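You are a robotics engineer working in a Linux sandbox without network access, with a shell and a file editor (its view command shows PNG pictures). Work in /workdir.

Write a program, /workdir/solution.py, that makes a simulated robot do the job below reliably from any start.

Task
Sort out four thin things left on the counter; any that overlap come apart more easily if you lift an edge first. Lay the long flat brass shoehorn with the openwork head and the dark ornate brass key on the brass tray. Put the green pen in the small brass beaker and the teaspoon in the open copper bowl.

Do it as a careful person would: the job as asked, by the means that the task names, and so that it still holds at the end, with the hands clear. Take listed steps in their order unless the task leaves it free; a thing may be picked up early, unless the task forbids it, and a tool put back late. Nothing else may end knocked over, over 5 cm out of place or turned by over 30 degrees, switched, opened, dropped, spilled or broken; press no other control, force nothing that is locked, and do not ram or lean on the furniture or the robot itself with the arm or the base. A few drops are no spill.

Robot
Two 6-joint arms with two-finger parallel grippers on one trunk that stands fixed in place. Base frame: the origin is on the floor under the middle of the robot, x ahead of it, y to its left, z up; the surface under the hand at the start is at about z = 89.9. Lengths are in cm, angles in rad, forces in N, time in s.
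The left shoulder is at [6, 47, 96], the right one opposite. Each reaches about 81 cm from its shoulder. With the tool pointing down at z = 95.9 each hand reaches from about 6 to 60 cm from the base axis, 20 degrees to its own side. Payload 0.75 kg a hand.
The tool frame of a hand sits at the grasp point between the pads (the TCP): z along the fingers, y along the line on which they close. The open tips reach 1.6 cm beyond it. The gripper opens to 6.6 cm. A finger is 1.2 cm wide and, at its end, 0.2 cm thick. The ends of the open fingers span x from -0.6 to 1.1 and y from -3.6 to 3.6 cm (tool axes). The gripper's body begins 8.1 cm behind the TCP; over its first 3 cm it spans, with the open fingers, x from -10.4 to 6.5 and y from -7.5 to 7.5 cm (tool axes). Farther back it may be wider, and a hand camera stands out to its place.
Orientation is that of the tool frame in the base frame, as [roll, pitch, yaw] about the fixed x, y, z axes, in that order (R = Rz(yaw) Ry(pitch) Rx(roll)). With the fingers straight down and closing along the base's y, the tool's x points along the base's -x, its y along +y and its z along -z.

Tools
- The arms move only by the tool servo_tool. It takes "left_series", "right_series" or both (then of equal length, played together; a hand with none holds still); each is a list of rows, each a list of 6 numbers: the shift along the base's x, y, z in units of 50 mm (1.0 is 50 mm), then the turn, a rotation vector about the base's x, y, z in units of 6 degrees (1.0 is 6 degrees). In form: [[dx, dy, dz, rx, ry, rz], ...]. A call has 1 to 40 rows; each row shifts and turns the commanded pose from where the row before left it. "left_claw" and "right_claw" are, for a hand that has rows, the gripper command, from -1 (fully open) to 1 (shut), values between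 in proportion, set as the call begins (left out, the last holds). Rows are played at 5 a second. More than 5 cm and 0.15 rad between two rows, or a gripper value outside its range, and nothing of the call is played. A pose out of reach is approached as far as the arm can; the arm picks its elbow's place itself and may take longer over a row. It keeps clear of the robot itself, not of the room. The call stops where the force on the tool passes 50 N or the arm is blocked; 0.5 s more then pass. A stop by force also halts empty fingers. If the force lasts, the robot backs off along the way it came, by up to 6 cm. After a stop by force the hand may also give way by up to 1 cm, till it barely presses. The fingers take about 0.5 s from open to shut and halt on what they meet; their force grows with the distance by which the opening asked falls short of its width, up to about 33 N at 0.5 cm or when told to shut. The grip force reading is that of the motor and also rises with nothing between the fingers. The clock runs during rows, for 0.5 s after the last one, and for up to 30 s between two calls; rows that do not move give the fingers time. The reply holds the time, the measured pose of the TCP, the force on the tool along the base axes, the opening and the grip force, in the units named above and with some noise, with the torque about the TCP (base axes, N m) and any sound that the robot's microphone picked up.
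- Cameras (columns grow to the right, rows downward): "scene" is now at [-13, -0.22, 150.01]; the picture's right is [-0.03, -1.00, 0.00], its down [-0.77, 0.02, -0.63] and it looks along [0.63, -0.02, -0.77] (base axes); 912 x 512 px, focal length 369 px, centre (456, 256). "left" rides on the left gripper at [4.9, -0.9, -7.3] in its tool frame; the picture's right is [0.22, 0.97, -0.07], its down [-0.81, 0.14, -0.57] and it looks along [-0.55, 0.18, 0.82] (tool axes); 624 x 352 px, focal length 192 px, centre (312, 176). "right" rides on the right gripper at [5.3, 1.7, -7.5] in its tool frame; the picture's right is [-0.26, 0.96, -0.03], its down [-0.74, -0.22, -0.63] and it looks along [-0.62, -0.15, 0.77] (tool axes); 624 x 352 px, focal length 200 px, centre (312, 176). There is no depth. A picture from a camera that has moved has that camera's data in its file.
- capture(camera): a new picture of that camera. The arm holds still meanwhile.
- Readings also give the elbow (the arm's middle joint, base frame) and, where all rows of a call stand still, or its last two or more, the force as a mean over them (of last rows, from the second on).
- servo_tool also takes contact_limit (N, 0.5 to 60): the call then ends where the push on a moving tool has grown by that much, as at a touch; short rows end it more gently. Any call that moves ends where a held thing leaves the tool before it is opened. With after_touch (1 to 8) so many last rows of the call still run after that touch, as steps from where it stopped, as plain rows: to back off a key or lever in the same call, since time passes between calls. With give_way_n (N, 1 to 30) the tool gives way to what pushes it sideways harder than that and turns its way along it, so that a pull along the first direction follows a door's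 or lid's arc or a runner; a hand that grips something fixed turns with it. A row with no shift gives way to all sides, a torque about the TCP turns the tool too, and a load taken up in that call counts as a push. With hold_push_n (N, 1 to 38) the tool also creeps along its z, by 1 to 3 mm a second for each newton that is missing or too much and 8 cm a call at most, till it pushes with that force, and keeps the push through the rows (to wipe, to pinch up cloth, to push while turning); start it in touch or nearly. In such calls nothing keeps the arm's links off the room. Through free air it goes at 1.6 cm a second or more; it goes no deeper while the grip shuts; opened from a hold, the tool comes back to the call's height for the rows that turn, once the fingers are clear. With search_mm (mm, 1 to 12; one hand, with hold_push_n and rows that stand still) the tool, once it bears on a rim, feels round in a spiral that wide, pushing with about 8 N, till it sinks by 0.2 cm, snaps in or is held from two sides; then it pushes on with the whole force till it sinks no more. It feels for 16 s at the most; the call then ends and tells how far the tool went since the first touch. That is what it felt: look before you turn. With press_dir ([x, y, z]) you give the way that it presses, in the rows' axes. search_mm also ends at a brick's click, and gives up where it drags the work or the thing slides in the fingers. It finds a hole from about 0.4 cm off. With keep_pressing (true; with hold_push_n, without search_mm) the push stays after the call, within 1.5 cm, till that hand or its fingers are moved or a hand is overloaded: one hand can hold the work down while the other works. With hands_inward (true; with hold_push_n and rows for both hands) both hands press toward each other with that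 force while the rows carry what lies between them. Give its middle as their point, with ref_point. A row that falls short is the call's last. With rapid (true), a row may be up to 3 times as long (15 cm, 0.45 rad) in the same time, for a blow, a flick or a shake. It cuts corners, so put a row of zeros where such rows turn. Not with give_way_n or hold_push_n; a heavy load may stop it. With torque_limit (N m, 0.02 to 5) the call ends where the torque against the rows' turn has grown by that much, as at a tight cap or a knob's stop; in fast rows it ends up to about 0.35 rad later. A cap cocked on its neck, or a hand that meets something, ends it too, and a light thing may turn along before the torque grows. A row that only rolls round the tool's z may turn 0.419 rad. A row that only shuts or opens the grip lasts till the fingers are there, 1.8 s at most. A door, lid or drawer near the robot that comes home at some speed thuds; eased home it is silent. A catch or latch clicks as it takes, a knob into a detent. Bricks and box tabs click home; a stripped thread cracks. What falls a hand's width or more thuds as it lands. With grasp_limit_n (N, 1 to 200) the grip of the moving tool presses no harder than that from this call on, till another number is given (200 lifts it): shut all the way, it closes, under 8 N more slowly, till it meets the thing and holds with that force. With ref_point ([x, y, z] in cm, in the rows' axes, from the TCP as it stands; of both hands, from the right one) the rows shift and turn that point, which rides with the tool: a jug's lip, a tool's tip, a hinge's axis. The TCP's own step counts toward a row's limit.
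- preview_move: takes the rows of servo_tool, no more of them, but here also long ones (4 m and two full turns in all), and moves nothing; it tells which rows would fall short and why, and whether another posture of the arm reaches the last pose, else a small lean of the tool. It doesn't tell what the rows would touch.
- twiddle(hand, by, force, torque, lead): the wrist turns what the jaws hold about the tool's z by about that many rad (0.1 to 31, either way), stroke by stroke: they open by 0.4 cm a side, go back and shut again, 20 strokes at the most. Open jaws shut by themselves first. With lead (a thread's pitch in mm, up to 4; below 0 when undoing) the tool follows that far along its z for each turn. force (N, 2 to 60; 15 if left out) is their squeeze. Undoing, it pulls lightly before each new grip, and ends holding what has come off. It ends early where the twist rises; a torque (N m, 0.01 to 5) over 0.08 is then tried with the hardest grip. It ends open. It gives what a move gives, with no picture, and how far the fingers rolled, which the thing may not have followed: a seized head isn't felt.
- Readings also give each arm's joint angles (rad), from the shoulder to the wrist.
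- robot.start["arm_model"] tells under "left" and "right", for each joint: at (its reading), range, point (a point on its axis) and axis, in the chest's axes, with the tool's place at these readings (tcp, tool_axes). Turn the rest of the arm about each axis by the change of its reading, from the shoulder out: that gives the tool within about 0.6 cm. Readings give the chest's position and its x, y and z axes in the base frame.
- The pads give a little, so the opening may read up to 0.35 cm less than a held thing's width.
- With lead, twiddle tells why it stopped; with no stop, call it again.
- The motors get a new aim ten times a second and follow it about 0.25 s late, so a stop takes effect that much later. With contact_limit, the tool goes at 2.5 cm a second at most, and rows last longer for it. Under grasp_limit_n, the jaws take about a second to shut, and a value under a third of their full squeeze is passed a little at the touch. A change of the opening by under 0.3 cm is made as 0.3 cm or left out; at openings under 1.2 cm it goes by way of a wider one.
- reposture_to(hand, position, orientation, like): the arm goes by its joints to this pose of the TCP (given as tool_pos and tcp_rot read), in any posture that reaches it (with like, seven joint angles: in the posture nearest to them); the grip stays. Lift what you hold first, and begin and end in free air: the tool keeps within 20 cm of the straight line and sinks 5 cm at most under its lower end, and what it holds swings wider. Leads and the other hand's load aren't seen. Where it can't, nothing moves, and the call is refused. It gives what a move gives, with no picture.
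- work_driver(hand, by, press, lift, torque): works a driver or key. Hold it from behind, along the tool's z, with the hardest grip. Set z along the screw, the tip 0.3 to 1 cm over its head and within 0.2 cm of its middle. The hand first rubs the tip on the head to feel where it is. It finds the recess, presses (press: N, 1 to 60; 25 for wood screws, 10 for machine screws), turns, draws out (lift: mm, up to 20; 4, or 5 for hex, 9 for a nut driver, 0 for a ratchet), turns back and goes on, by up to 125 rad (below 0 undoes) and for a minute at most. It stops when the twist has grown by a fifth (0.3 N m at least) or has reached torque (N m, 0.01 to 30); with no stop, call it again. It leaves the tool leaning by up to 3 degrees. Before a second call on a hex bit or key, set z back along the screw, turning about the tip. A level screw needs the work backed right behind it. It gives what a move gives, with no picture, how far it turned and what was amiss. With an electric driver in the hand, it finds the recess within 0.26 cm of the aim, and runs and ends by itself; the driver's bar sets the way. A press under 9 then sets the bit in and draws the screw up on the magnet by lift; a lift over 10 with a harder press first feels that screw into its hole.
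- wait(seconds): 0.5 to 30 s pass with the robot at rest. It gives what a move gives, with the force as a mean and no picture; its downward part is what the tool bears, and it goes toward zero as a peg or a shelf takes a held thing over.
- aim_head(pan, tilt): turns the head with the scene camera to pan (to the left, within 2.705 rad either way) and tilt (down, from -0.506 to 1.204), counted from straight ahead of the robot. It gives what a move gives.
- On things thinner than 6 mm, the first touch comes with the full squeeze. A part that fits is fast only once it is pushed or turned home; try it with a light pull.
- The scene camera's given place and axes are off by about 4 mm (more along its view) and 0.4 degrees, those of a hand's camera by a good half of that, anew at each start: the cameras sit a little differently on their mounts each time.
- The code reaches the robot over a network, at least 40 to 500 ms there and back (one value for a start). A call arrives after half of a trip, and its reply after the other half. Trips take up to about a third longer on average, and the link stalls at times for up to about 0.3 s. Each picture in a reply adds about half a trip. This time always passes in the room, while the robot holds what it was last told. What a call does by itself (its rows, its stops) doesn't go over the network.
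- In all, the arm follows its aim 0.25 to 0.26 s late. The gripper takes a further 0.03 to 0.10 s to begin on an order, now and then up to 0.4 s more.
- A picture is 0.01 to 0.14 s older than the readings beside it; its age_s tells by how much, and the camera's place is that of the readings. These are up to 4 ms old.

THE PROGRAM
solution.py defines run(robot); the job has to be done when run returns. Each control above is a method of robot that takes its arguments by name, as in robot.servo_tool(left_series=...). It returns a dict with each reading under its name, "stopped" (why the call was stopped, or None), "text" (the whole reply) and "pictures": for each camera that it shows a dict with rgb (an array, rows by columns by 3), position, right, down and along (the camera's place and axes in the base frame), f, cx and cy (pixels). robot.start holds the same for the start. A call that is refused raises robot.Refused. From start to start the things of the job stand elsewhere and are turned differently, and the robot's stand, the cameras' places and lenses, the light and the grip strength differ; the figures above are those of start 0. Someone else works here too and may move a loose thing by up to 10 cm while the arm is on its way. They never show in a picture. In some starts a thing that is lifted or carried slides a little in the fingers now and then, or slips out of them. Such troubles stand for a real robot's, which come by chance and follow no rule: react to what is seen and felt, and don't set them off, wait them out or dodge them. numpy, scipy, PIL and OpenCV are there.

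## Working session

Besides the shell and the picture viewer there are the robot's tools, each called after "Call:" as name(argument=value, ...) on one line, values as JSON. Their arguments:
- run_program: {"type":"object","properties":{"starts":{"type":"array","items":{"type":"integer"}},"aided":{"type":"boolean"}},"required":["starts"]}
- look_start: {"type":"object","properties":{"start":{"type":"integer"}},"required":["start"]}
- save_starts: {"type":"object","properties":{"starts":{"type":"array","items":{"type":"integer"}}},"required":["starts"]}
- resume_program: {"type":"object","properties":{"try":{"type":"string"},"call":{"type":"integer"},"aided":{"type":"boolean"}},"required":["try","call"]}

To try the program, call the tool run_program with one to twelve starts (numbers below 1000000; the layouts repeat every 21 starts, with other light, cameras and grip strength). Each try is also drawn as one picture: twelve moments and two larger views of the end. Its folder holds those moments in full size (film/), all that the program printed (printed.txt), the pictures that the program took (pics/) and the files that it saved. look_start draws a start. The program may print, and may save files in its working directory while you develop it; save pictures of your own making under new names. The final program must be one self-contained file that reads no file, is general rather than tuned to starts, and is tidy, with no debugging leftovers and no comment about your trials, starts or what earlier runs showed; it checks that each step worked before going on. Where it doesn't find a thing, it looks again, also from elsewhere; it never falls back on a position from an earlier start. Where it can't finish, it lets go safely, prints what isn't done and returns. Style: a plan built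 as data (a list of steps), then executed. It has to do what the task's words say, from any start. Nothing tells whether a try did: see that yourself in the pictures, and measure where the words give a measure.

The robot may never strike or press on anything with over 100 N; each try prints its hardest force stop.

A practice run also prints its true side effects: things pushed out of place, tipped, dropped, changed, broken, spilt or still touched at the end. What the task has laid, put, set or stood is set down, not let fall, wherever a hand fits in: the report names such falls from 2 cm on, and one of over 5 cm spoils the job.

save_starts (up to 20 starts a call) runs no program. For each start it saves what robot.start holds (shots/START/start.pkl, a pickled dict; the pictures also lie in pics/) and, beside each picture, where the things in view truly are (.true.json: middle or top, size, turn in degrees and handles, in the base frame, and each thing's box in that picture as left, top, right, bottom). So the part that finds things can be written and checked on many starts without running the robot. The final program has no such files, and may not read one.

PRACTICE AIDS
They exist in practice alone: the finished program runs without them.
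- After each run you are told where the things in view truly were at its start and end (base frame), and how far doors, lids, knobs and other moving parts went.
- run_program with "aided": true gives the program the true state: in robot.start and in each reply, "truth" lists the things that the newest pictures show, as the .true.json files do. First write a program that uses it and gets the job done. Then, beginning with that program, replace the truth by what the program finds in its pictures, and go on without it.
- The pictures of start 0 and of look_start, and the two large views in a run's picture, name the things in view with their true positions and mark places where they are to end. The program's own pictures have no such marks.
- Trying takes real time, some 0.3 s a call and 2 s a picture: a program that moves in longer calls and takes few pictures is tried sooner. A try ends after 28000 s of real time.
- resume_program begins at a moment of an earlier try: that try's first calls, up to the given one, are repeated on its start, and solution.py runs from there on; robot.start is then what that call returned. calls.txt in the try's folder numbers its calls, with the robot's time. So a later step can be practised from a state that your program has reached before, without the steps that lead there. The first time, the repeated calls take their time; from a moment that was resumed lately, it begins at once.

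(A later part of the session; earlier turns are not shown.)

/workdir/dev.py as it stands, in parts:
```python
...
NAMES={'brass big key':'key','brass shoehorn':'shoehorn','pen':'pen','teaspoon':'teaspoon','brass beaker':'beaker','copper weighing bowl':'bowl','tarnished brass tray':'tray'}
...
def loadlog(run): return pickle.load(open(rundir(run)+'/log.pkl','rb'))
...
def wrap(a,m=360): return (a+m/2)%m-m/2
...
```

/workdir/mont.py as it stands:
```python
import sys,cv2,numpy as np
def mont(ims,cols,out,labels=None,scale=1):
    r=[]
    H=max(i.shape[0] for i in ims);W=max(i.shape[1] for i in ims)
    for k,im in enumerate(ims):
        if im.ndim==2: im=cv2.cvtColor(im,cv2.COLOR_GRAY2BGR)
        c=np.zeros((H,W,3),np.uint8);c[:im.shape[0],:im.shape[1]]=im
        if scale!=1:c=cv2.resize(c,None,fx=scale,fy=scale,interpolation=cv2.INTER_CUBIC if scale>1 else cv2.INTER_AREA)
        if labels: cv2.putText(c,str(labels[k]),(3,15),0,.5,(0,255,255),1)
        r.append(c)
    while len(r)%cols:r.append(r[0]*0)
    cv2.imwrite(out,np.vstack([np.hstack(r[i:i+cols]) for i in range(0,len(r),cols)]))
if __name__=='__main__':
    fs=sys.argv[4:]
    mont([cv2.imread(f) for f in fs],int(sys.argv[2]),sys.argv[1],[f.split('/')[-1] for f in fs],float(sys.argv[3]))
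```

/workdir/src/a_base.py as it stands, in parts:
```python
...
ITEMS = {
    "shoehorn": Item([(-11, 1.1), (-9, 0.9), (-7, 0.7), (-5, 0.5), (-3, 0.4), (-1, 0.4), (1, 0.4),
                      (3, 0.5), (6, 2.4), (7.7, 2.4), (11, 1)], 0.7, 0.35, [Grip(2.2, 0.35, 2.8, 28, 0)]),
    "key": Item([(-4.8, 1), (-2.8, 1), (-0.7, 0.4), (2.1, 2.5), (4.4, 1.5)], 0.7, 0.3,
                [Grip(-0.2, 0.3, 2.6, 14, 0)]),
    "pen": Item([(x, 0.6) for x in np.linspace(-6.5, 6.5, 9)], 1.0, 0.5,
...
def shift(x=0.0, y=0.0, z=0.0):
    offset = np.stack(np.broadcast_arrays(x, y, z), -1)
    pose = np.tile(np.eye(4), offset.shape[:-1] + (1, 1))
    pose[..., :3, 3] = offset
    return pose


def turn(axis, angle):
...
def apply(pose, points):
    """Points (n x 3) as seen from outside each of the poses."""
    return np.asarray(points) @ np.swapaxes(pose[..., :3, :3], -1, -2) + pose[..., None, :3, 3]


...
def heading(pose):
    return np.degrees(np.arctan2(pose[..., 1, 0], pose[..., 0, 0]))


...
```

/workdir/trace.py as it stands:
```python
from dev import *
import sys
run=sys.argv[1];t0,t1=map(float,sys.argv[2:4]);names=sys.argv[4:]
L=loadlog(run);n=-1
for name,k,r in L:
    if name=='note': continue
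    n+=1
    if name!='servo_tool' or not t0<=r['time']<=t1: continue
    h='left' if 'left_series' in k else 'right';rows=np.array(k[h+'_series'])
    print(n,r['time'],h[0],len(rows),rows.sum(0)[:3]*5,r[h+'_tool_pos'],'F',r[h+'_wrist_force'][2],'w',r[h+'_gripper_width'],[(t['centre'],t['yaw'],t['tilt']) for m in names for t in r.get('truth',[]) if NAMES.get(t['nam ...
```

```bash
cd /workdir && python3 rep.py 10.9 10.5; ls runs/010_start9; cat runs/010_start9/printed.txt
```

```text
== 10.9
 #4 t6  co.41 be.56 bo.57 tr.68 pe.61T.04 ke.57T.11 sh.57T.18 te.37T.14  lev 1.00 [-0.85 -1.41] BAD beaker [-1.11 -2.15]
 #26 t42  co.42 be.56 bo.58 tr.68 pe.62T.02A.62 ke.54T.09A.54 sh.58T.11A.58 te.37T.15A.37  lev -0.04 [ 0.42 -1.33]
   shoehorn r>tray c3.4 g2.2 l-28 c0 s+1| 0.59 0.40 0.44 0.42 e[0.1 0.1 0.1] w0.74 m0.52/0.2 m0.49/0.4 down dz0.8 sag-2.0 w0.74 err[ 0.3 -1.8  0.2] 
 #60 t97  co.42 be.56 bo.57 tr.66 pe.62T.03A.62 ke.58T.19A.58 sh.37T.54A.37 te.37T.07A.37  lev -0.04 [ 0.41 -1.18]
   shoehorn r>tray c4.8 g2.2 l28 c0 s-1| 0.38 0.29 !!!take t115 a pose was out of reach 
 #71 t129  co.41 be.55 bo.57 tr.67 pe.62T.03A.62 ke.59T.17A.59 sh.39T.55A.39 te.38T.07A.38  lev -0.04 [ 0.39 -1.27]
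   shoehorn r>tray c4.8 g2.2 l28 c0 s-1| 0.45 0.34 0.30 0.29 0.35 0.32 0.30 0.35 0.30 0.19 e[-0.1  0.2 -0. ] w2.74 m0.47/1.8 m0.51/0.1 m0.45/0.3 down dz0.1 sag0.5 w2.65 err[ 0.8 -0.8  1. ] tray moved [-1.  -1.4]
 #143 t232  co.41 be.56 bo.57 tr.66 pe.62T.04A.62 ke.57T.22A.57 sh.39T.52A.39 te.36T.10A.36  lev -0.04 [ 0.41 -1.24]
   shoehorn r>tray c3.1 g2.2 l-21 c0 s+1| 0.66 0.42 0.40 0.45 e[-0.1 -0.   0.2] w1.38 m0.50/0.7 m0.49/0.3 down dz0.9 sag-2.2 w0.29 err[ 0.4 -2.2  0.8] tray moved [-0.2  0.4]
 #176 t284  co.41 be.54 bo.57 tr.66 pe.62T.04A.62 ke.59T.22A.59 sh.42T.54A.42 te.38T.12A.38  lev -0.04 [ 0.4  -1.34]
   shoehorn r>tray c3.2 g2.2 l-28 c0 s+1| 0.67 0.42 0.42 0.40 e[-0.1 -0.2  0.2] w0.86 m0.50/0.5 m0.44/0.3 down dz0.2 sag-0.9 w0.80 err[ 0.1 -2.1  0.6] tray moved [0.4 0.1]
 #211 t337  co.41 be.57 bo.57 tr.57 pe.62T.05A.62 ke.59T.18A.59 sh.29T.46A.30 te.38T.24A.38  lev -0.04 [ 0.41 -1.28]
   shoehorn r>tray c3.1 g2.2 l-28 c0 s+1| 0.65 0.44 0.42 0.39 e[0.4 0.  0. ] w0.74 m0.47/0.0 m0.40/0.2 down dz0.2 sag-0.9 w0.72 err[ 0.1 -2.1  0.7] 
 #244 t388  co.41 be.55 bo.58 tr.50 pe.62T.05A.62 ke.56T.11A.56 sh.25T.42A.24 te.38T.26A.38  lev -0.04 [ 0.41 -1.2 ]
   shoehorn r>tray c3.1 g2.2 l-28 c0 s+1| 0.65 0.43 0.41 0.39 e[0.2 0.  0.1] w0.73 m0.51/0.1 m0.47/0.3 down dz0.2 sag-1.2 w0.72 err[ 0.  -2.1  0.6] 
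 #278 t439  co.41 be.56 bo.57 tr.44 pe.62T.04A.62 ke.54T.18A.54 sh.33T.55A.34 te.38T.25A.38  lev -0.04 [ 0.41 -1.23]
   shoehorn r>tray c3.1 g2.2 l-28 c0 s+1| 0.67 0.44 0.41 0.38 e[ 0.1 -0.2  0.2] w0.83 m0.52/0.3 m0.54/0.3 down dz0.8 sag-1.9 w0.76 err[ 0.5 -2.3  1.2] tray moved [-0.3  0.2]
 #311 t489  co.42 be.55 bo.57 tr.51 pe.62T.04A.62 ke.57T.13A.57 sh.27T.35A.24 te.37T.18A.37  lev -0.04 [ 0.4  -1.23] BAD shoehorn [ 1.24 -1.91]
   key r>tray c4.4 g-0.2 l7 c0 s+1| 0.48 0.47 0.38 0.38 e[-0.6  0.   0.2] !!!take t518 it is not between the fingers 
 #334 t532  co.41 be.56 bo.57 tr.51 pe.62T.03A.62 ke.58T.13A.58 sh.26T.35A.23 te.37T.20A.37  lev -0.04 [ 0.41 -1.2 ] BAD shoehorn [ 1.28 -1.91]
   key r>tray c4.5 g-0.2 l7 c0 s+1| 0.47 0.41 0.43 0.34 e[-0.5  0.1  0.2] !!!take t560 it is not between the fingers 
 #357 t574  co.41 be.56 bo.56 tr.54 pe.61T.05A.61 ke.58T.13A.58 sh.28T.33A.27 te.37T.17A.37  lev -0.04 [ 0.41 -1.21] BAD shoehorn [ 1.22 -1.95]
   key r>tray c4.6 g-0.2 l7 c0 s-1| 0.65 0.42 0.37 0.35 e[-0.  -0.  -0.1] w0.98 m0.42/0.6 m0.38/0.5 down dz-0.3 sag3.4 w0.98 err[ 0.4 -2.6 -0.4] 
 #386 t624  co.42 be.56 bo.57 tr.49 pe.62T.04A.62 ke.30T.30A.30 sh.28T.23A.15 te.38T.22A.38  lev -0.04 [ 0.48 -1.32]
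   pen l>beaker c0.9 g-2.6 l14 c0 s+1| 0.51 0.59 0.56 0.53 e[-0.  -0.1  0.1] w1.07 m0.58/0.0 m0.38/0.1 down dz0.0 sag0.1 w1.06 err[ 0.7 -1.1  0.5] 
 #425 t686  co.42 be.58 bo.58 tr.51 peV.27 pe.07T.04A.07 ke.30T.30A.30 sh.24T.23A.18 te.36T.22A.36  lev -0.04 [ 0.48 -1.41]
   teaspoon l>bowl c3.7 g0.3 l14 c-14 s+1| 0.63 0.47 0.46 0.42 e[ 0.1  0.  -0.1] w0.47 m0.38/8.5 m0.27/0.3 m0.09/9.5 down dz0.3 sag-1.5 w0.48 err[ 0.7 -0.9 -0.3] bowl moved [ 6.9 -0.3]
 #467 t757  co.41 be.59 bo.48 tr.50 peV.29 teV.37 pe.07T.04A.08 ke.32T.32A.32 sh.28T.21A.15 te.22T.23A.11  lev -0.04 [ 0.48 -1.32]
== 10.5
 #4 t7  co.49 be.67 bo.57 tr.63 pe.58T.02 ke.57T.10 sh.71T.14 te.47T.13  lev -0.90 [0.94 0.29]
 #21 t38  co.49 be.68 bo.57 tr.64 pe.60T.02A.60 ke.57T.12A.57 sh.71T.17A.72 te.46T.05A.46  lev -0.14 [0.04 0.52]
   shoehorn r>tray c2.9 g2.2 l21 c0 s-1| 0.64 0.50 0.44 0.36 e[ 0.4 -0.  -0.2] w0.76 m0.47/0.4 m0.43/0.8 down dz-0.0 sag-0.4 w0.76 err[0.2 1.1 0.5] 
 #55 t95  co.49 be.67 bo.57 tr.63 pe.60T.04A.60 ke.56T.20A.56 sh.43T.41A.43 te.46T.09A.46  lev -0.14 [0.05 0.53]
   key r>tray c3.2 g-0.2 l-0 c0 s-1| 0.64 0.46 0.43 0.37 e[-0.  -0.1  0.1] w0.85 m0.45/0.4 m0.36/0.7 down dz0.0 sag0.2 w0.85 err[-0.3  1.3  0.4] 
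 #88 t144  co.49 be.67 bo.57 tr.63 pe.60T.04A.60 ke.41T.36A.41 sh.43T.42A.44 te.46T.10A.46  lev -0.14 [0.03 0.61]
   pen l>beaker c0.9 g-2.6 l14 c0 s+1| 0.64 0.54 0.54 0.54 e[-0. -0.  0.] w1.10 m0.69/0.0 m0.34/1.4 down dz-0.1 sag1.6 w0.86 err[ 0.8  0.  -0.6] beaker moved [-1.2  0.7]
 #122 t202  co.49 be.63 bo.57 tr.63 peV.27 pe.08T.04A.09 ke.42T.35A.42 sh.45T.44A.46 te.50T.12A.50  lev -0.14 [0.13 0.65]
   teaspoon r>bowl c8.1 g0.3 l-20 c-14 s+1| 0.64 0.62 0.61 0.40 0.44 0.60 0.41 0.48 0.59 0.42 !!!take t268 the fingers did not get round it 
 #184 t276  co.49 be.63 bo.58 tr.63 peV.26 pe.08T.04A.09 ke.40T.35A.39 sh.45T.42A.44 te.46T.12A.46  lev -0.14 [0.08 0.56]
   teaspoon r>bowl c8.0 g0.3 l-20 c-14 s+1| 0.62 0.51 0.58 0.40 0.42 0.58 0.42 0.44 0.60 0.47 e[-0.2 -0.  -0.3] w0.16 m0.43/0.1 m0.31/0.5 down dz-0.1 sag-0.4 w0.16 err[-0.4  0.4  1.6] 
 #260 t376  co.49 be.63 bo.53 tr.63 peV.27 teV.41 pe.08T.04A.08 ke.39T.35A.35 sh.44T.43A.44 te.28T.04A.18  lev -0.14 [0.   0.59]
calls.txt
film
film.png
log.pkl
pics
printed.txt
solution.py
The shoehorn, attempt 2: a pose was out of reach
The key, attempt 1: it is not between the fingers
The key, attempt 2: it is not between the fingers
Not done: shoehorn to the tray
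Done: key to the tray
Done: pen to the beaker
Done: teaspoon to the bowl
```

View /workdir/start0/pics/000_scene.png

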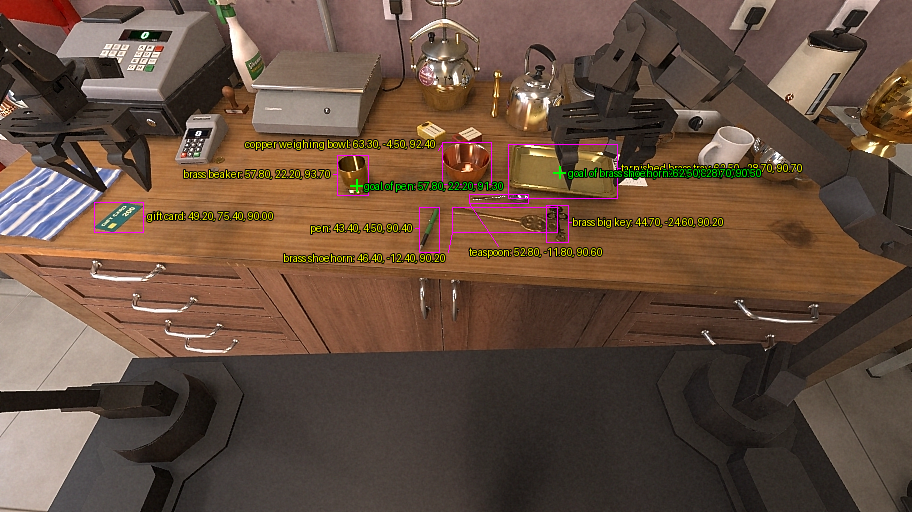

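```bash
cd /workdir && cat > t12.py <<'E'
from dev import *
import sys
rows=[]
for a in sys.argv[1:]:
  for d in sorted(glob.glob('runs/%03d_*'%int(a))):
    run=a+'.'+d.split('start')[1]
    L=loadlog(run);T={}
    def tp(nm):
        t=T[nm];return shift(*t['centre'][:2],0)@turn('z',t['yaw']+{'shoehorn':-90,'key':90}.get(nm,0))
    for name,k,r in L:
        if name!='note':
            if 'time' in r:q=r
            for t in r.get('truth',[]):
                if t['name'] in NAMES:T[NAMES[t['name']]]=t
            continue
        ro=r.get('route');h=ro and ro['side']
        if h: P=shift(*q[h+'_tool_pos']);P[:3,:3]=Rot.from_euler('xyz',q[h+'_tcp_rot']).as_matrix()
        if k=='>take': it=r['args'][0];seen=r['poses'][it];tr=tp(it)
        if k=='<straddle':
            g=[[ro['gx'],0,0]];hand=r['poses'][it]
            off=(apply(hand,g)-apply(seen,g))[0,:2];sb=(apply(seen,g)-apply(tr,g))[0,:2]
            tool=(apply(P@np.linalg.inv(ro['grasp']),g)-apply(seen,g))[0,:2]
            dy=wrap(heading(hand)-heading(seen))
        if k=='<bring' and ro['place'] in T:
            pb=(r['poses'][ro['place']]-tp(ro['place']))[:2,3]
            err=np.array(T[it]['centre'])[:2]-apply(ro['spot'],[[0,0,ITEMS[it].height]])[0,:2]+pb
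            trail=(P-ro['spot']@ro['grasp'])[:2,3]
            yerr=wrap(heading(tp(it))-heading(ro['spot']))
            print('%6s %-8s %s'%(run,it,h[0]),'itembias',sb.round(1),'placebias',pb.round(1),'off',off.round(1),'trail',trail.round(1),'err',err.round(1),'res',(err+off).round(1),'dyaw %.0f yerr %.0f'%(dy,yerr))
            rows.append((it,err,off))
for n in ITEMS:
    e=np.array([r[1] for r in rows if r[0]==n]);o=np.array([r[2] for r in rows if r[0]==n])
    print(n,'mean',e.mean(0),(e+o).mean(0),*['%.1f:%s'%(g,np.sqrt(((e+g*o)**2).mean(0))) for g in(0,.5,.7,1)])
E
python3 t12.py 9 10
```

```text
   9.1 shoehorn r itembias [ 0.2 -0.4] placebias [ 0. -0.] off [-0.1 -0.2] trail [0. 0.] err [0.  0.6] res [-0.1  0.5] dyaw 2 yerr -1
   9.1 key      r itembias [ 0. -0.] placebias [ 0. -0.] off [-0.1  0.1] trail [ 0.  -0.1] err [0.  0.6] res [-0.   0.7] dyaw -1 yerr -10
   9.1 pen      l itembias [ 0.1 -0.1] placebias [-0.1 -0.1] off [-0.2 -0.5] trail [-0.1  0. ] err [-0.3 -0.2] res [-0.5 -0.6] dyaw -2 yerr 8
   9.1 teaspoon l itembias [-0.1 -0.2] placebias [-0.3  0.2] off [-0.2 -0.2] trail [-0.   0.1] err [-0.5 -0.1] res [-0.7 -0.3] dyaw -2 yerr 7
   9.2 shoehorn r itembias [-0.6 -0.6] placebias [-1.2  0.1] off [0.5 0.3] trail [ 0.1 -0.1] err [-1.2 -0.1] res [-0.7  0.2] dyaw 1 yerr -1
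   9.2 pen      l itembias [-0.3 -0.6] placebias [-0.7 -0.5] off [0.5 1. ] trail [-0.  -0.1] err [-1.1 -0.7] res [-0.6  0.3] dyaw 4 yerr -6
   9.2 teaspoon l itembias [-0.9 -0.4] placebias [-1.1 -0.8] off [0.7 0.6] trail [0.1 0.1] err [-0.9 -1.9] res [-0.2 -1.3] dyaw 2 yerr -9
 10.11 shoehorn r itembias [ 0.5 -0.5] placebias [ 0.7 -0.3] off [-0.3  0.3] trail [ 0.  -0.1] err [ 0.8 -0.3] res [ 0.5 -0. ] dyaw -0 yerr 1
 10.11 key      r itembias [ 0.1 -0.4] placebias [ 0.6 -0.3] off [-0.1  0.1] trail [-0. -0.] err [0.5 0. ] res [0.4 0.1] dyaw -1 yerr -6
 10.11 pen      l itembias [0.2 0.3] placebias [ 0.2 -0.1] off [-0.7  0.4] trail [-0.1  0.1] err [-0.4 -0.5] res [-1.  -0.1] dyaw -0 yerr 0
 10.11 teaspoon r itembias [ 0.2 -0.2] placebias [0.2 0.2] off [-0.3  0.3] trail [-0.  0.] err [-0.   0.1] res [-0.4  0.4] dyaw -0 yerr -0
 10.12 shoehorn r itembias [ 0.2 -0.9] placebias [ 0.1 -0.9] off [-0.1  1.3] trail [ 0.1 -0.1] err [-0.2 -1.3] res [-0.3 -0. ] dyaw -2 yerr 2
 10.12 key      r itembias [-0.1 -0.6] placebias [ 0.2 -0.8] off [0.4 0.7] trail [-0. -0.] err [ 0.1 -0.5] res [0.5 0.2] dyaw -1 yerr -5
 10.12 pen      l itembias [ 0.4 -0.6] placebias [ 0.2 -0.3] off [-0.5 -0.2] trail [0.1 0. ] err [-0.1  0.9] res [-0.6  0.7] dyaw -1 yerr 3
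 10.12 teaspoon r itembias [-0.2 -0.6] placebias [-0.3 -0.6] off [-0.1  1.3] trail [-0.  0.] err [-0.6 -0.4] res [-0.7  1. ] dyaw -1 yerr 4
  10.5 shoehorn r itembias [0.3 0.4] placebias [0.4 0.5] off [ 0.1 -1.1] trail [0.1 0.1] err [0.2 1.1] res [ 0.3 -0.1] dyaw -2 yerr 2
  10.5 key      r itembias [0.1 0.6] placebias [0.3 0.5] off [ 0.4 -1.5] trail [0. 0.] err [-0.3  1.3] res [ 0.1 -0.1] dyaw -7 yerr -8
  10.5 pen      l itembias [-0.   0.8] placebias [ 1.2 -0.2] off [-0.6 -1.3] trail [-0.   0.1] err [0.8 0. ] res [ 0.2 -1.3] dyaw -2 yerr 2
  10.5 teaspoon r itembias [0.1 0.3] placebias [0.1 0.8] off [-0.  -1.3] trail [-0. -0.] err [-0.4  0.4] res [-0.4 -1. ] dyaw -6 yerr -8
  10.7 shoehorn r itembias [-0.3 -1.1] placebias [-0.9 -0.8] off [0.4 1.5] trail [0.  0.1] err [-1.1 -0.9] res [-0.7  0.6] dyaw -3 yerr 3
  10.7 key      r itembias [-0.7 -1. ] placebias [-0.9 -0.8] off [0.7 1.4] trail [ 0.1 -0. ] err [-0.7 -1.1] res [0.  0.3] dyaw -3 yerr -7
  10.7 pen      l itembias [-0.3 -0.5] placebias [-0.5 -0.6] off [0.1 0.9] trail [-0.1  0. ] err [-0.9 -1.1] res [-0.8 -0.2] dyaw 1 yerr 0
  10.7 teaspoon l itembias [-0.4 -1. ] placebias [-0.6 -0.9] off [0.7 1.4] trail [-0.  -0.1] err [-0.9 -0.9] res [-0.2  0.5] dyaw 15 yerr -6
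  10.8 shoehorn r itembias [ 0.7 -0.6] placebias [ 1.2 -0.4] off [-0.8  1.1] trail [0. 0.] err [ 1.2 -0.7] res [0.5 0.4] dyaw -2 yerr 2
  10.8 key      r itembias [ 0.4 -0.5] placebias [ 1.  -0.5] off [-0.5  0.8] trail [0.  0.1] err [ 1.1 -0.8] res [0.5 0. ] dyaw -3 yerr -5
  10.8 pen      l itembias [ 0.1 -0. ] placebias [ 0.6 -0.4] off [-0.2 -0.1] trail [-0.1 -0. ] err [1.1 1. ] res [0.9 0.9] dyaw 5 yerr -24
  10.8 teaspoon r itembias [ 0.5 -0.3] placebias [0.7 0. ] off [-0.8  0.6] trail [-0.   0.1] err [ 1.  -0.5] res [0.2 0.1] dyaw -3 yerr 1
  10.9 shoehorn r itembias [ 0.4 -1.3] placebias [ 0.1 -1.6] off [-0.7  1.5] trail [0.1 0.1] err [ 0.3 -1.8] res [-0.4 -0.4] dyaw -1 yerr 3
  10.9 shoehorn r itembias [ 0.7 -1.8] placebias [ 0.1 -1.3] off [-2.1 -0.4] trail [ 0.1 -0. ] err [ 0.8 -0.8] res [-1.3 -1.2] dyaw -8 yerr -1
  10.9 shoehorn r itembias [ 0.6 -1.9] placebias [ 0.5 -1.6] off [-0.3  2.2] trail [-0.   0.3] err [ 0.4 -2.2] res [0.1 0.1] dyaw -5 yerr 166
  10.9 shoehorn r itembias [-1.8 -5.5] placebias [ 0.1 -1.5] off [-0.2  2.3] trail [0.  0.2] err [ 0.1 -2.1] res [-0.1  0.2] dyaw -5 yerr -180
  10.9 shoehorn r itembias [-1.8 -5.1] placebias [ 0.1 -1.4] off [-0.6  1.8] trail [0.  0.1] err [ 0.1 -2.1] res [-0.5 -0.3] dyaw -4 yerr 179
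  10.9 shoehorn r itembias [-2. -5.] placebias [ 0.  -1.4] off [-0.6  1.9] trail [0.1 0.2] err [ 0.  -2.1] res [-0.6 -0.2] dyaw -4 yerr 179
  10.9 shoehorn r itembias [-2.4 -5. ] placebias [ 0.5 -1.5] off [-0.2  2.3] trail [0.1 0.1] err [ 0.5 -2.3] res [ 0.3 -0. ] dyaw -4 yerr 178
  10.9 key      r itembias [-0.1 -1.2] placebias [ 0.4 -1. ] off [-0.5  1.8] trail [ 0.1 -0.2] err [ 0.4 -2.6] res [-0.1 -0.9] dyaw -1 yerr -7
  10.9 pen      l itembias [ 0.4 -0.6] placebias [ 0.5 -1.8] off [-0.3  0.8] trail [-0.1  0. ] err [ 0.7 -1.1] res [ 0.4 -0.3] dyaw 1 yerr 1
  10.9 teaspoon l itembias [ 0.2 -1.4] placebias [ 0.3 -2. ] off [-0.1  1.4] trail [0.2 0.3] err [ 0.7 -0.9] res [0.6 0.5] dyaw 3 yerr -8
shoehorn mean [ 0.15 -1.08] [-0.21 -0.  ] 0.0:[0.65 1.51] 0.5:[0.48 0.81] 0.7:[0.47 0.57] 1.0:[0.54 0.42]
key mean [ 0.17 -0.43] [0.19 0.05] 0.0:[0.55 1.26] 0.5:[0.39 0.78] 0.7:[0.35 0.61] 1.0:[0.32 0.45]
pen mean [-0.02 -0.2 ] [-0.25 -0.06] 0.0:[0.75 0.78] 0.5:[0.68 0.62] 0.7:[0.66 0.61] 1.0:[0.66 0.67]
teaspoon mean [-0.2  -0.53] [-0.21 -0.02] 0.0:[0.68 0.85] 0.5:[0.53 0.62] 0.7:[0.49 0.63] 1.0:[0.45 0.75]
```

```bash
cd /workdir && python3 trace.py 10.9 165 232 shoehorn | cut -c1-220
```

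```text
92 166.1 r 6 [ 0.04  0.08 -2.05] [61.27, -13.78, 93.7] F 7.2 w 2.78 [([62.1, -12.0, 90.1], -33.0, 87)]
93 167.3 r 3 [-0.18 -0.08 -0.95] [61.04, -13.86, 92.05] F 5.7 w 2.78 [([62.1, -12.0, 90.1], -33.0, 87)]
95 169.5 r 5 [-1.02 -1.43  0.  ] [59.75, -14.89, 91.02] F 3.5 w 2.78 [([61.3, -12.7, 90.1], -34.0, 87)]
96 170.7 r 3 [ 0.27 -0.4  -0.47] [59.84, -15.04, 91.0] F 5.2 w 2.76 [([61.3, -12.8, 90.1], -34.0, 87)]
97 171.7 r 2 [ 0.18 -0.25 -0.38] [60.07, -15.33, 90.99] F 6.2 w 2.76 [([61.6, -13.1, 90.1], -34.0, 87)]
98 172.8 r 2 [-0.05  0.04 -0.31] [60.13, -15.35, 90.99] F 7.7 w 2.75 [([61.6, -13.1, 90.1], -34.0, 87)]
99 173.8 r 2 [-0.11  0.06 -0.3 ] [60.19, -15.34, 90.97] F 10.4 w 2.75 [([61.7, -13.1, 90.1], -34.0, 87)]
100 174.8 r 2 [-0.17  0.05 -0.3 ] [60.17, -15.34, 90.96] F 11.1 w 2.75 [([61.7, -13.1, 90.1], -34.0, 87)]
101 175.8 r 2 [-0.15  0.05 -0.3 ] [60.15, -15.34, 90.96] F 11.6 w 2.77 [([61.7, -13.1, 90.1], -34.0, 87)]
102 176.8 r 2 [-0.13  0.05 -0.3 ] [60.14, -15.32, 90.94] F 11.3 w 2.78 [([61.7, -13.1, 90.1], -34.0, 87)]
104 178.9 r 5 [0.27 0.13 4.44] [60.01, -15.44, 92.08] F -2.2 w 2.78 [([61.6, -13.2, 90.1], -34.0, 87)]
105 180.6 r 5 [0.03 0.01 1.36] [59.93, -15.46, 93.07] F -1.6 w 2.78 [([61.6, -13.2, 90.1], -34.0, 87)]
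107 182.7 r 4 [-0.36 -0.93 -0.75] [59.45, -16.28, 94.35] F -5.9 w 2.78 [([61.6, -13.2, 90.1], -34.0, 87)]
108 184.1 r 4 [ 0.12 -0.11 -1.41] [59.86, -16.32, 94.16] F 6.6 w 2.78 [([61.6, -13.2, 90.1], -34.0, 87)]
109 185.5 r 4 [-0.29 -0.07 -1.28] [59.48, -16.51, 92.21] F 5.5 w 2.78 [([61.6, -13.2, 90.1], -34.0, 87)]
111 187.1 r 2 [0.04 0.24 0.  ] [59.34, -16.29, 92.29] F 1.1 w 2.78 [([61.6, -13.2, 90.1], -34.0, 87)]
112 188.1 r 2 [ 0.18  0.02 -0.3 ] [59.42, -16.25, 91.94] F -1.2 w 2.78 [([61.6, -13.2, 90.1], -34.0, 87)]
113 189.1 r 2 [ 0.1  -0.02 -0.3 ] [59.48, -16.29, 91.82] F 2.2 w 2.78 [([61.6, -13.2, 90.1], -34.0, 87)]
114 190.1 r 2 [ 0.04  0.02 -0.3 ] [59.52, -16.29, 91.47] F 0.4 w 2.78 [([61.6, -13.2, 90.1], -34.0, 87)]
115 191.2 r 2 [-0.    0.02 -0.3 ] [59.61, -16.26, 91.35] F 4.2 w 2.78 [([61.7, -13.2, 90.1], -34.0, 87)]
116 192.2 r 2 [-0.09 -0.01 -0.3 ] [59.73, -16.2, 91.26] F 6.7 w 2.78 [([61.8, -13.2, 90.2], -33.0, 86)]
117 193.2 r 2 [-0.21 -0.07 -0.3 ] [59.7, -16.17, 90.94] F 11.1 w 2.81 [([61.8, -13.2, 90.4], -32.0, 86)]
118 194.2 r 2 [-0.18 -0.1  -0.3 ] [59.67, -16.17, 90.93] F 10.7 w 2.83 [([61.8, -13.2, 90.4], -32.0, 86)]
119 195.2 r 2 [-0.15 -0.1  -0.3 ] [59.61, -16.18, 90.93] F 12.4 w 2.86 [([61.7, -13.2, 90.4], -32.0, 86)]
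121 197.2 r 4 [0. 0. 0.] [59.63, -16.22, 90.93] F 11.8 w 2.74 [([61.8, -13.3, 90.4], -33.0, 86)]
122 198.8 r 5 [0.3  0.14 4.97] [59.4, -16.38, 92.29] F -3.2 w 2.74 [([61.6, -13.5, 91.7], -33.0, 87)]
123 200.4 r 5 [0.02 0.01 1.64] [59.44, -16.36, 93.85] F -6.4 w 2.74 [([61.7, -13.4, 93.3], -34.0, 88)]
124 202.1 r 5 [ 1.24  3.01 -1.33] [60.66, -13.58, 94.94] F -5.8 w 2.74 [([63.1, -11.0, 94.0], -34.0, 85)]
125 203.1 r 2 [0.2  0.05 0.  ] [60.84, -13.53, 94.88] F -6.2 w 2.74 [([63.2, -10.9, 94.0], -34.0, 85)]
127 205.0 r 3 [-1.41 -1.41 -0.32] [59.55, -14.68, 92.34] F -2.1 w 2.71 [([62.0, -12.1, 91.6], -38.0, 85)]
128 206.9 r 6 [ 0.1  -0.22  2.1 ] [59.49, -14.94, 93.85] F -9.8 w 2.71 [([62.0, -12.3, 93.1], -38.0, 84)]
129 208.1 r 3 [0.16 0.04 0.89] [59.7, -14.83, 95.38] F -8.8 w 2.71 [([62.2, -12.2, 94.7], -38.0, 85)]
131 210.6 r 7 [-0.05 -0.07 -2.5 ] [59.79, -14.94, 93.25] F 2.2 w 2.7 [([62.3, -12.3, 92.5], -39.0, 85)]
132 212.2 r 5 [-0.14  0.04 -1.62] [59.62, -15.0, 91.62] F 1.7 w 2.69 [([62.1, -12.4, 91.1], -39.0, 87)]
133 213.4 r 3 [ 0.03  0.1  -0.64] [59.68, -14.97, 91.3] F 1.5 w 2.66 [([62.1, -12.3, 90.8], -39.0, 88)]
134 214.6 r 3 [-0.03  0.07 -0.57] [59.71, -14.95, 91.1] F 3.4 w 2.66 [([62.2, -12.3, 90.7], -40.0, 89)]
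135 215.8 r 3 [-0.06  0.05 -0.5 ] [59.74, -14.92, 91.08] F 6.3 w 2.65 [([62.2, -12.2, 90.7], -40.0, 90)]
137 217.8 r 4 [0. 0. 0.] [59.75, -14.92, 91.08] F 5.1 w 2.65 [([62.2, -12.3, 90.7], -40.0, 90)]
138 219.4 r 5 [0.12 0.06 3.  ] [59.73, -14.85, 92.31] F -1.6 w 2.65 [([62.2, -12.2, 92.0], -40.0, 91)]
139 221.0 r 5 [0.01 0.01 1.77] [59.68, -14.9, 93.5] F -10.6 w 2.65 [([62.2, -12.2, 93.2], -41.0, 91)]
140 222.6 r 5 [-0.01 -0.    0.58] [59.8, -14.75, 94.35] F -6.0 w 2.65 [([62.3, -12.1, 94.1], -41.0, 93)]
141 224.6 r 7 [-1.45 -1.59  5.37] [58.29, -16.03, 99.64] F -10.1 w 2.64 [([60.8, -13.3, 99.4], -41.0, 92)]
142 232.0 r 34 [-28.36 -30.62  11.68] [30.56, -46.78, 114.54] F 5.6 w 6.6 [([60.8, -13.5, 90.1], -37.0, 87)]
```

```bash
cd /workdir && python3 trace.py 10.9 498 520 key | cut -c1-200; python3 trace.py 10.9 585 605 key | cut -c1-200; python3 sv.py 10.9 313 317 322 328 10.5 135 143
```

```text
312 502.3 r 30 [ 11.98  38.74 -13.48] [41.86, -8.23, 101.0] F -10.4 w 6.6 [([43.7, -7.0, 89.3], -89.0, 89)]
314 505.0 r 9 [ 2.37  1.88 -6.93] [43.98, -6.23, 94.06] F -3.9 w 2.6 [([43.7, -7.0, 89.3], -89.0, 89)]
316 506.7 r 4 [-0.03 -0.17 -1.45] [44.11, -6.16, 92.37] F 5.5 w 2.6 [([43.7, -7.0, 89.3], -89.0, 89)]
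317 507.7 r 2 [-0.16 -0.24 -0.3 ] [43.93, -6.52, 91.15] F 4.3 w 2.6 [([43.7, -7.0, 89.3], -89.0, 89)]
319 509.0 r 2 [-0.08  0.12  0.  ] [43.91, -6.54, 91.1] F -0.9 w 2.6 [([43.7, -7.0, 89.3], -89.0, 89)]
320 510.0 r 2 [-0.06  0.14 -0.45] [43.96, -6.48, 90.9] F 4.7 w 2.6 [([43.7, -7.0, 89.3], -89.0, 89)]
321 511.0 r 2 [-0.11  0.08 -0.4 ] [43.96, -6.46, 90.86] F 9.2 w 2.6 [([43.7, -7.0, 89.3], -89.0, 89)]
322 512.0 r 2 [-0.11  0.06 -0.33] [43.97, -6.44, 90.85] F 11.8 w 2.6 [([43.7, -7.0, 89.3], -89.0, 89)]
323 513.0 r 2 [-0.12  0.04 -0.3 ] [43.97, -6.44, 90.85] F 12.2 w 2.6 [([43.7, -7.0, 89.3], -89.0, 89)]
324 514.1 r 2 [-0.12  0.04 -0.3 ] [43.98, -6.39, 90.86] F 12.9 w 2.6 [([43.7, -6.9, 89.3], -90.0, 89)]
325 515.1 r 2 [-0.13 -0.01 -0.3 ] [43.97, -6.39, 90.86] F 15.0 w 2.6 [([43.7, -6.9, 89.3], -90.0, 89)]
326 516.1 r 2 [-0.12 -0.01 -0.3 ] [43.96, -6.39, 90.86] F 17.4 w 2.6 [([43.7, -6.9, 89.3], -90.0, 89)]
328 518.0 r 4 [0. 0. 0.] [43.71, -6.19, 90.96] F 12.3 w 0.0 [([43.6, -7.0, 89.2], -89.0, 89)]
329 519.6 r 4 [0. 0. 0.] [43.57, -6.0, 90.96] F 13.8 w 1.9 [([43.4, -7.7, 89.2], -89.0, 89)]
360 586.7 r 9 [ 0.29  2.88 -6.93] [43.84, -8.01, 94.29] F 1.6 w 2.59 [([43.4, -8.7, 89.3], -86.0, 89)]
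362 588.6 r 5 [-0.55 -0.16 -1.61] [43.3, -8.26, 90.76] F 2.0 w 2.59 [([43.4, -8.7, 89.3], -86.0, 89)]
364 590.0 r 2 [-0.33  0.09  0.  ] [42.96, -8.11, 90.51] F 0.0 w 2.59 [([43.4, -8.7, 89.3], -86.0, 89)]
365 591.2 r 3 [ 0.01 -0.06 -0.59] [42.95, -8.11, 90.5] F 5.1 w 2.59 [([43.4, -8.7, 89.3], -86.0, 89)]
366 592.2 r 2 [ 0.02 -0.06 -0.48] [42.95, -8.12, 90.49] F 6.6 w 2.58 [([43.4, -8.7, 89.3], -86.0, 89)]
367 593.2 r 2 [ 0.02 -0.05 -0.38] [42.95, -8.13, 90.48] F 9.3 w 2.57 [([43.4, -8.7, 89.3], -86.0, 89)]
368 594.2 r 2 [ 0.02 -0.04 -0.31] [42.95, -8.13, 90.48] F 11.1 w 2.56 [([43.4, -8.7, 89.3], -86.0, 89)]
369 595.2 r 2 [ 0.02 -0.04 -0.3 ] [42.94, -8.13, 90.47] F 12.9 w 2.56 [([43.4, -8.7, 89.3], -86.0, 89)]
370 596.3 r 2 [ 0.03 -0.04 -0.3 ] [42.94, -8.13, 90.47] F 14.0 w 2.54 [([43.4, -8.7, 89.3], -86.0, 89)]
371 597.3 r 2 [ 0.03 -0.04 -0.3 ] [42.95, -8.12, 90.46] F 15.9 w 2.52 [([43.4, -8.7, 89.3], -86.0, 89)]
373 599.2 r 4 [0. 0. 0.] [42.91, -7.65, 90.44] F 11.5 w 0.98 [([43.4, -8.2, 89.3], -91.0, 89)]
374 600.8 r 5 [0.27 0.26 4.64] [43.07, -8.12, 91.89] F -8.8 w 0.98 [([43.6, -8.7, 90.7], -91.0, 90)]
375 602.4 r 5 [0.03 0.03 1.55] [43.2, -8.0, 93.8] F -0.8 w 0.98 [([43.8, -8.5, 92.6], -91.0, 91)]
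```

```bash
cd /workdir && python3 trace.py 10.5 210 250 teaspoon | cut -c1-200
```

```text
123 213.2 r 18 [ 19.71  38.31 -12.14] [49.69, -9.2, 101.96] F -6.3 w 6.61 [([51.7, -4.9, 91.6], -86.0, 0)]
125 215.6 r 8 [ 1.54  1.91 -6.06] [51.26, -7.18, 95.93] F -4.0 w 2.59 [([51.7, -4.9, 91.6], -86.0, 0)]
127 217.2 r 4 [ 0.23  0.72 -1.2 ] [51.31, -6.64, 94.65] F -2.6 w 2.59 [([51.7, -4.9, 91.6], -86.0, 0)]
128 218.2 r 2 [ 0.18  0.18 -0.3 ] [51.52, -6.41, 94.34] F -3.5 w 2.59 [([51.7, -4.9, 91.6], -86.0, 0)]
130 219.4 r 2 [0.07 0.01 0.  ] [51.52, -6.41, 94.34] F -1.7 w 2.59 [([51.7, -4.9, 91.6], -86.0, 0)]
131 220.4 r 2 [ 0.07  0.01 -0.36] [51.73, -6.25, 94.16] F 1.1 w 2.59 [([51.7, -4.9, 91.6], -86.0, 0)]
132 221.3 r 2 [-0.14 -0.15 -0.3 ] [51.71, -6.33, 93.79] F 6.5 w 2.59 [([51.7, -4.9, 91.6], -86.0, 0)]
133 222.3 r 2 [-0.12 -0.07 -0.3 ] [51.62, -6.39, 93.22] F 5.2 w 2.59 [([51.7, -4.9, 91.6], -86.0, 0)]
134 223.3 r 2 [-0.03 -0.01 -0.33] [51.55, -6.42, 92.82] F 4.8 w 2.59 [([51.7, -4.9, 91.6], -86.0, 0)]
135 224.3 r 2 [ 0.04  0.02 -0.34] [51.58, -6.39, 92.75] F 4.8 w 2.59 [([51.7, -4.9, 91.6], -86.0, 0)]
136 225.2 r 2 [ 0.01 -0.01 -0.3 ] [51.59, -6.36, 92.6] F 5.2 w 2.59 [([51.7, -4.9, 91.6], -86.0, 0)]
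137 226.2 r 2 [-0.   -0.04 -0.3 ] [51.59, -6.35, 92.46] F 5.6 w 2.59 [([51.7, -4.9, 91.6], -86.0, 0)]
138 227.1 r 2 [-0.   -0.05 -0.3 ] [51.62, -6.34, 92.44] F 12.7 w 2.63 [([51.7, -4.9, 91.6], -86.0, 0)]
139 228.1 r 2 [-0.03 -0.06 -0.3 ] [51.61, -6.35, 92.44] F 15.1 w 2.63 [([51.7, -4.9, 91.6], -86.0, 0)]
141 229.9 r 5 [0.13 0.1  3.96] [51.6, -6.38, 93.06] F -0.7 w 2.59 [([51.7, -4.9, 91.6], -86.0, 0)]
142 231.5 r 5 [-0.01 -0.01  1.88] [51.69, -6.44, 94.83] F -3.0 w 2.59 [([51.7, -4.9, 91.6], -86.0, 0)]
144 232.9 r 3 [-0.23  0.03 -0.8 ] [51.41, -6.49, 96.66] F -5.7 w 2.59 [([51.7, -4.9, 91.6], -86.0, 0)]
145 234.4 r 5 [ 0.05  0.08 -1.71] [51.61, -6.42, 95.39] F 7.3 w 2.59 [([51.7, -4.9, 91.6], -86.0, 0)]
146 235.6 r 3 [-0.15  0.01 -0.82] [51.48, -6.4, 94.59] F 6.2 w 2.59 [([51.7, -4.9, 91.6], -86.0, 0)]
147 236.6 r 2 [-0.02 -0.01 -0.3 ] [51.45, -6.41, 94.32] F 6.0 w 2.59 [([51.7, -4.9, 91.6], -86.0, 0)]
149 237.8 r 2 [ 0.06 -0.01  0.  ] [51.48, -6.39, 94.23] F 4.3 w 2.59 [([51.7, -4.9, 91.6], -86.0, 0)]
150 238.8 r 2 [ 0.03 -0.03 -0.3 ] [51.51, -6.38, 94.04] F 5.7 w 2.59 [([51.7, -4.9, 91.6], -86.0, 0)]
151 239.7 r 2 [ 0.   -0.04 -0.3 ] [51.52, -6.4, 93.65] F 7.5 w 2.59 [([51.7, -4.9, 91.6], -86.0, 0)]
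152 240.7 r 2 [-0.01 -0.02 -0.3 ] [51.49, -6.42, 93.44] F 6.5 w 2.59 [([51.7, -4.9, 91.6], -86.0, 0)]
153 241.6 r 2 [ 0.02 -0.   -0.3 ] [51.46, -6.43, 93.06] F 6.5 w 2.59 [([51.7, -4.9, 91.6], -86.0, 0)]
154 242.6 r 2 [ 0.05  0.01 -0.3 ] [51.5, -6.4, 92.77] F 4.9 w 2.59 [([51.7, -4.9, 91.6], -86.0, 0)]
155 243.6 r 2 [ 0.01 -0.02 -0.3 ] [51.55, -6.39, 92.53] F 5.9 w 2.59 [([51.7, -4.9, 91.6], -86.0, 0)]
156 244.6 r 2 [-0.04 -0.03 -0.3 ] [51.57, -6.41, 92.43] F 14.3 w 2.65 [([51.7, -4.9, 91.6], -86.0, 0)]
157 245.5 r 2 [-0.06 -0.01 -0.3 ] [51.56, -6.41, 92.43] F 13.5 w 2.63 [([51.7, -4.9, 91.6], -86.0, 0)]
158 246.5 r 2 [-0.05 -0.01 -0.3 ] [51.57, -6.42, 92.44] F 17.3 w 2.65 [([51.7, -4.9, 91.6], -86.0, 0)]
160 248.3 r 5 [0.16 0.13 4.45] [51.51, -6.39, 93.16] F -1.7 w 2.59 [([51.7, -4.9, 91.6], -86.0, 0)]
161 249.8 r 5 [-0.01 -0.01  1.78] [51.51, -6.44, 94.59] F -7.3 w 2.59 [([51.7, -4.9, 91.6], -86.0, 0)]
```

```bash
cd /workdir && python3 sv.py 10.9 318 327 10.5 129 140
```

```text
(no output)
```

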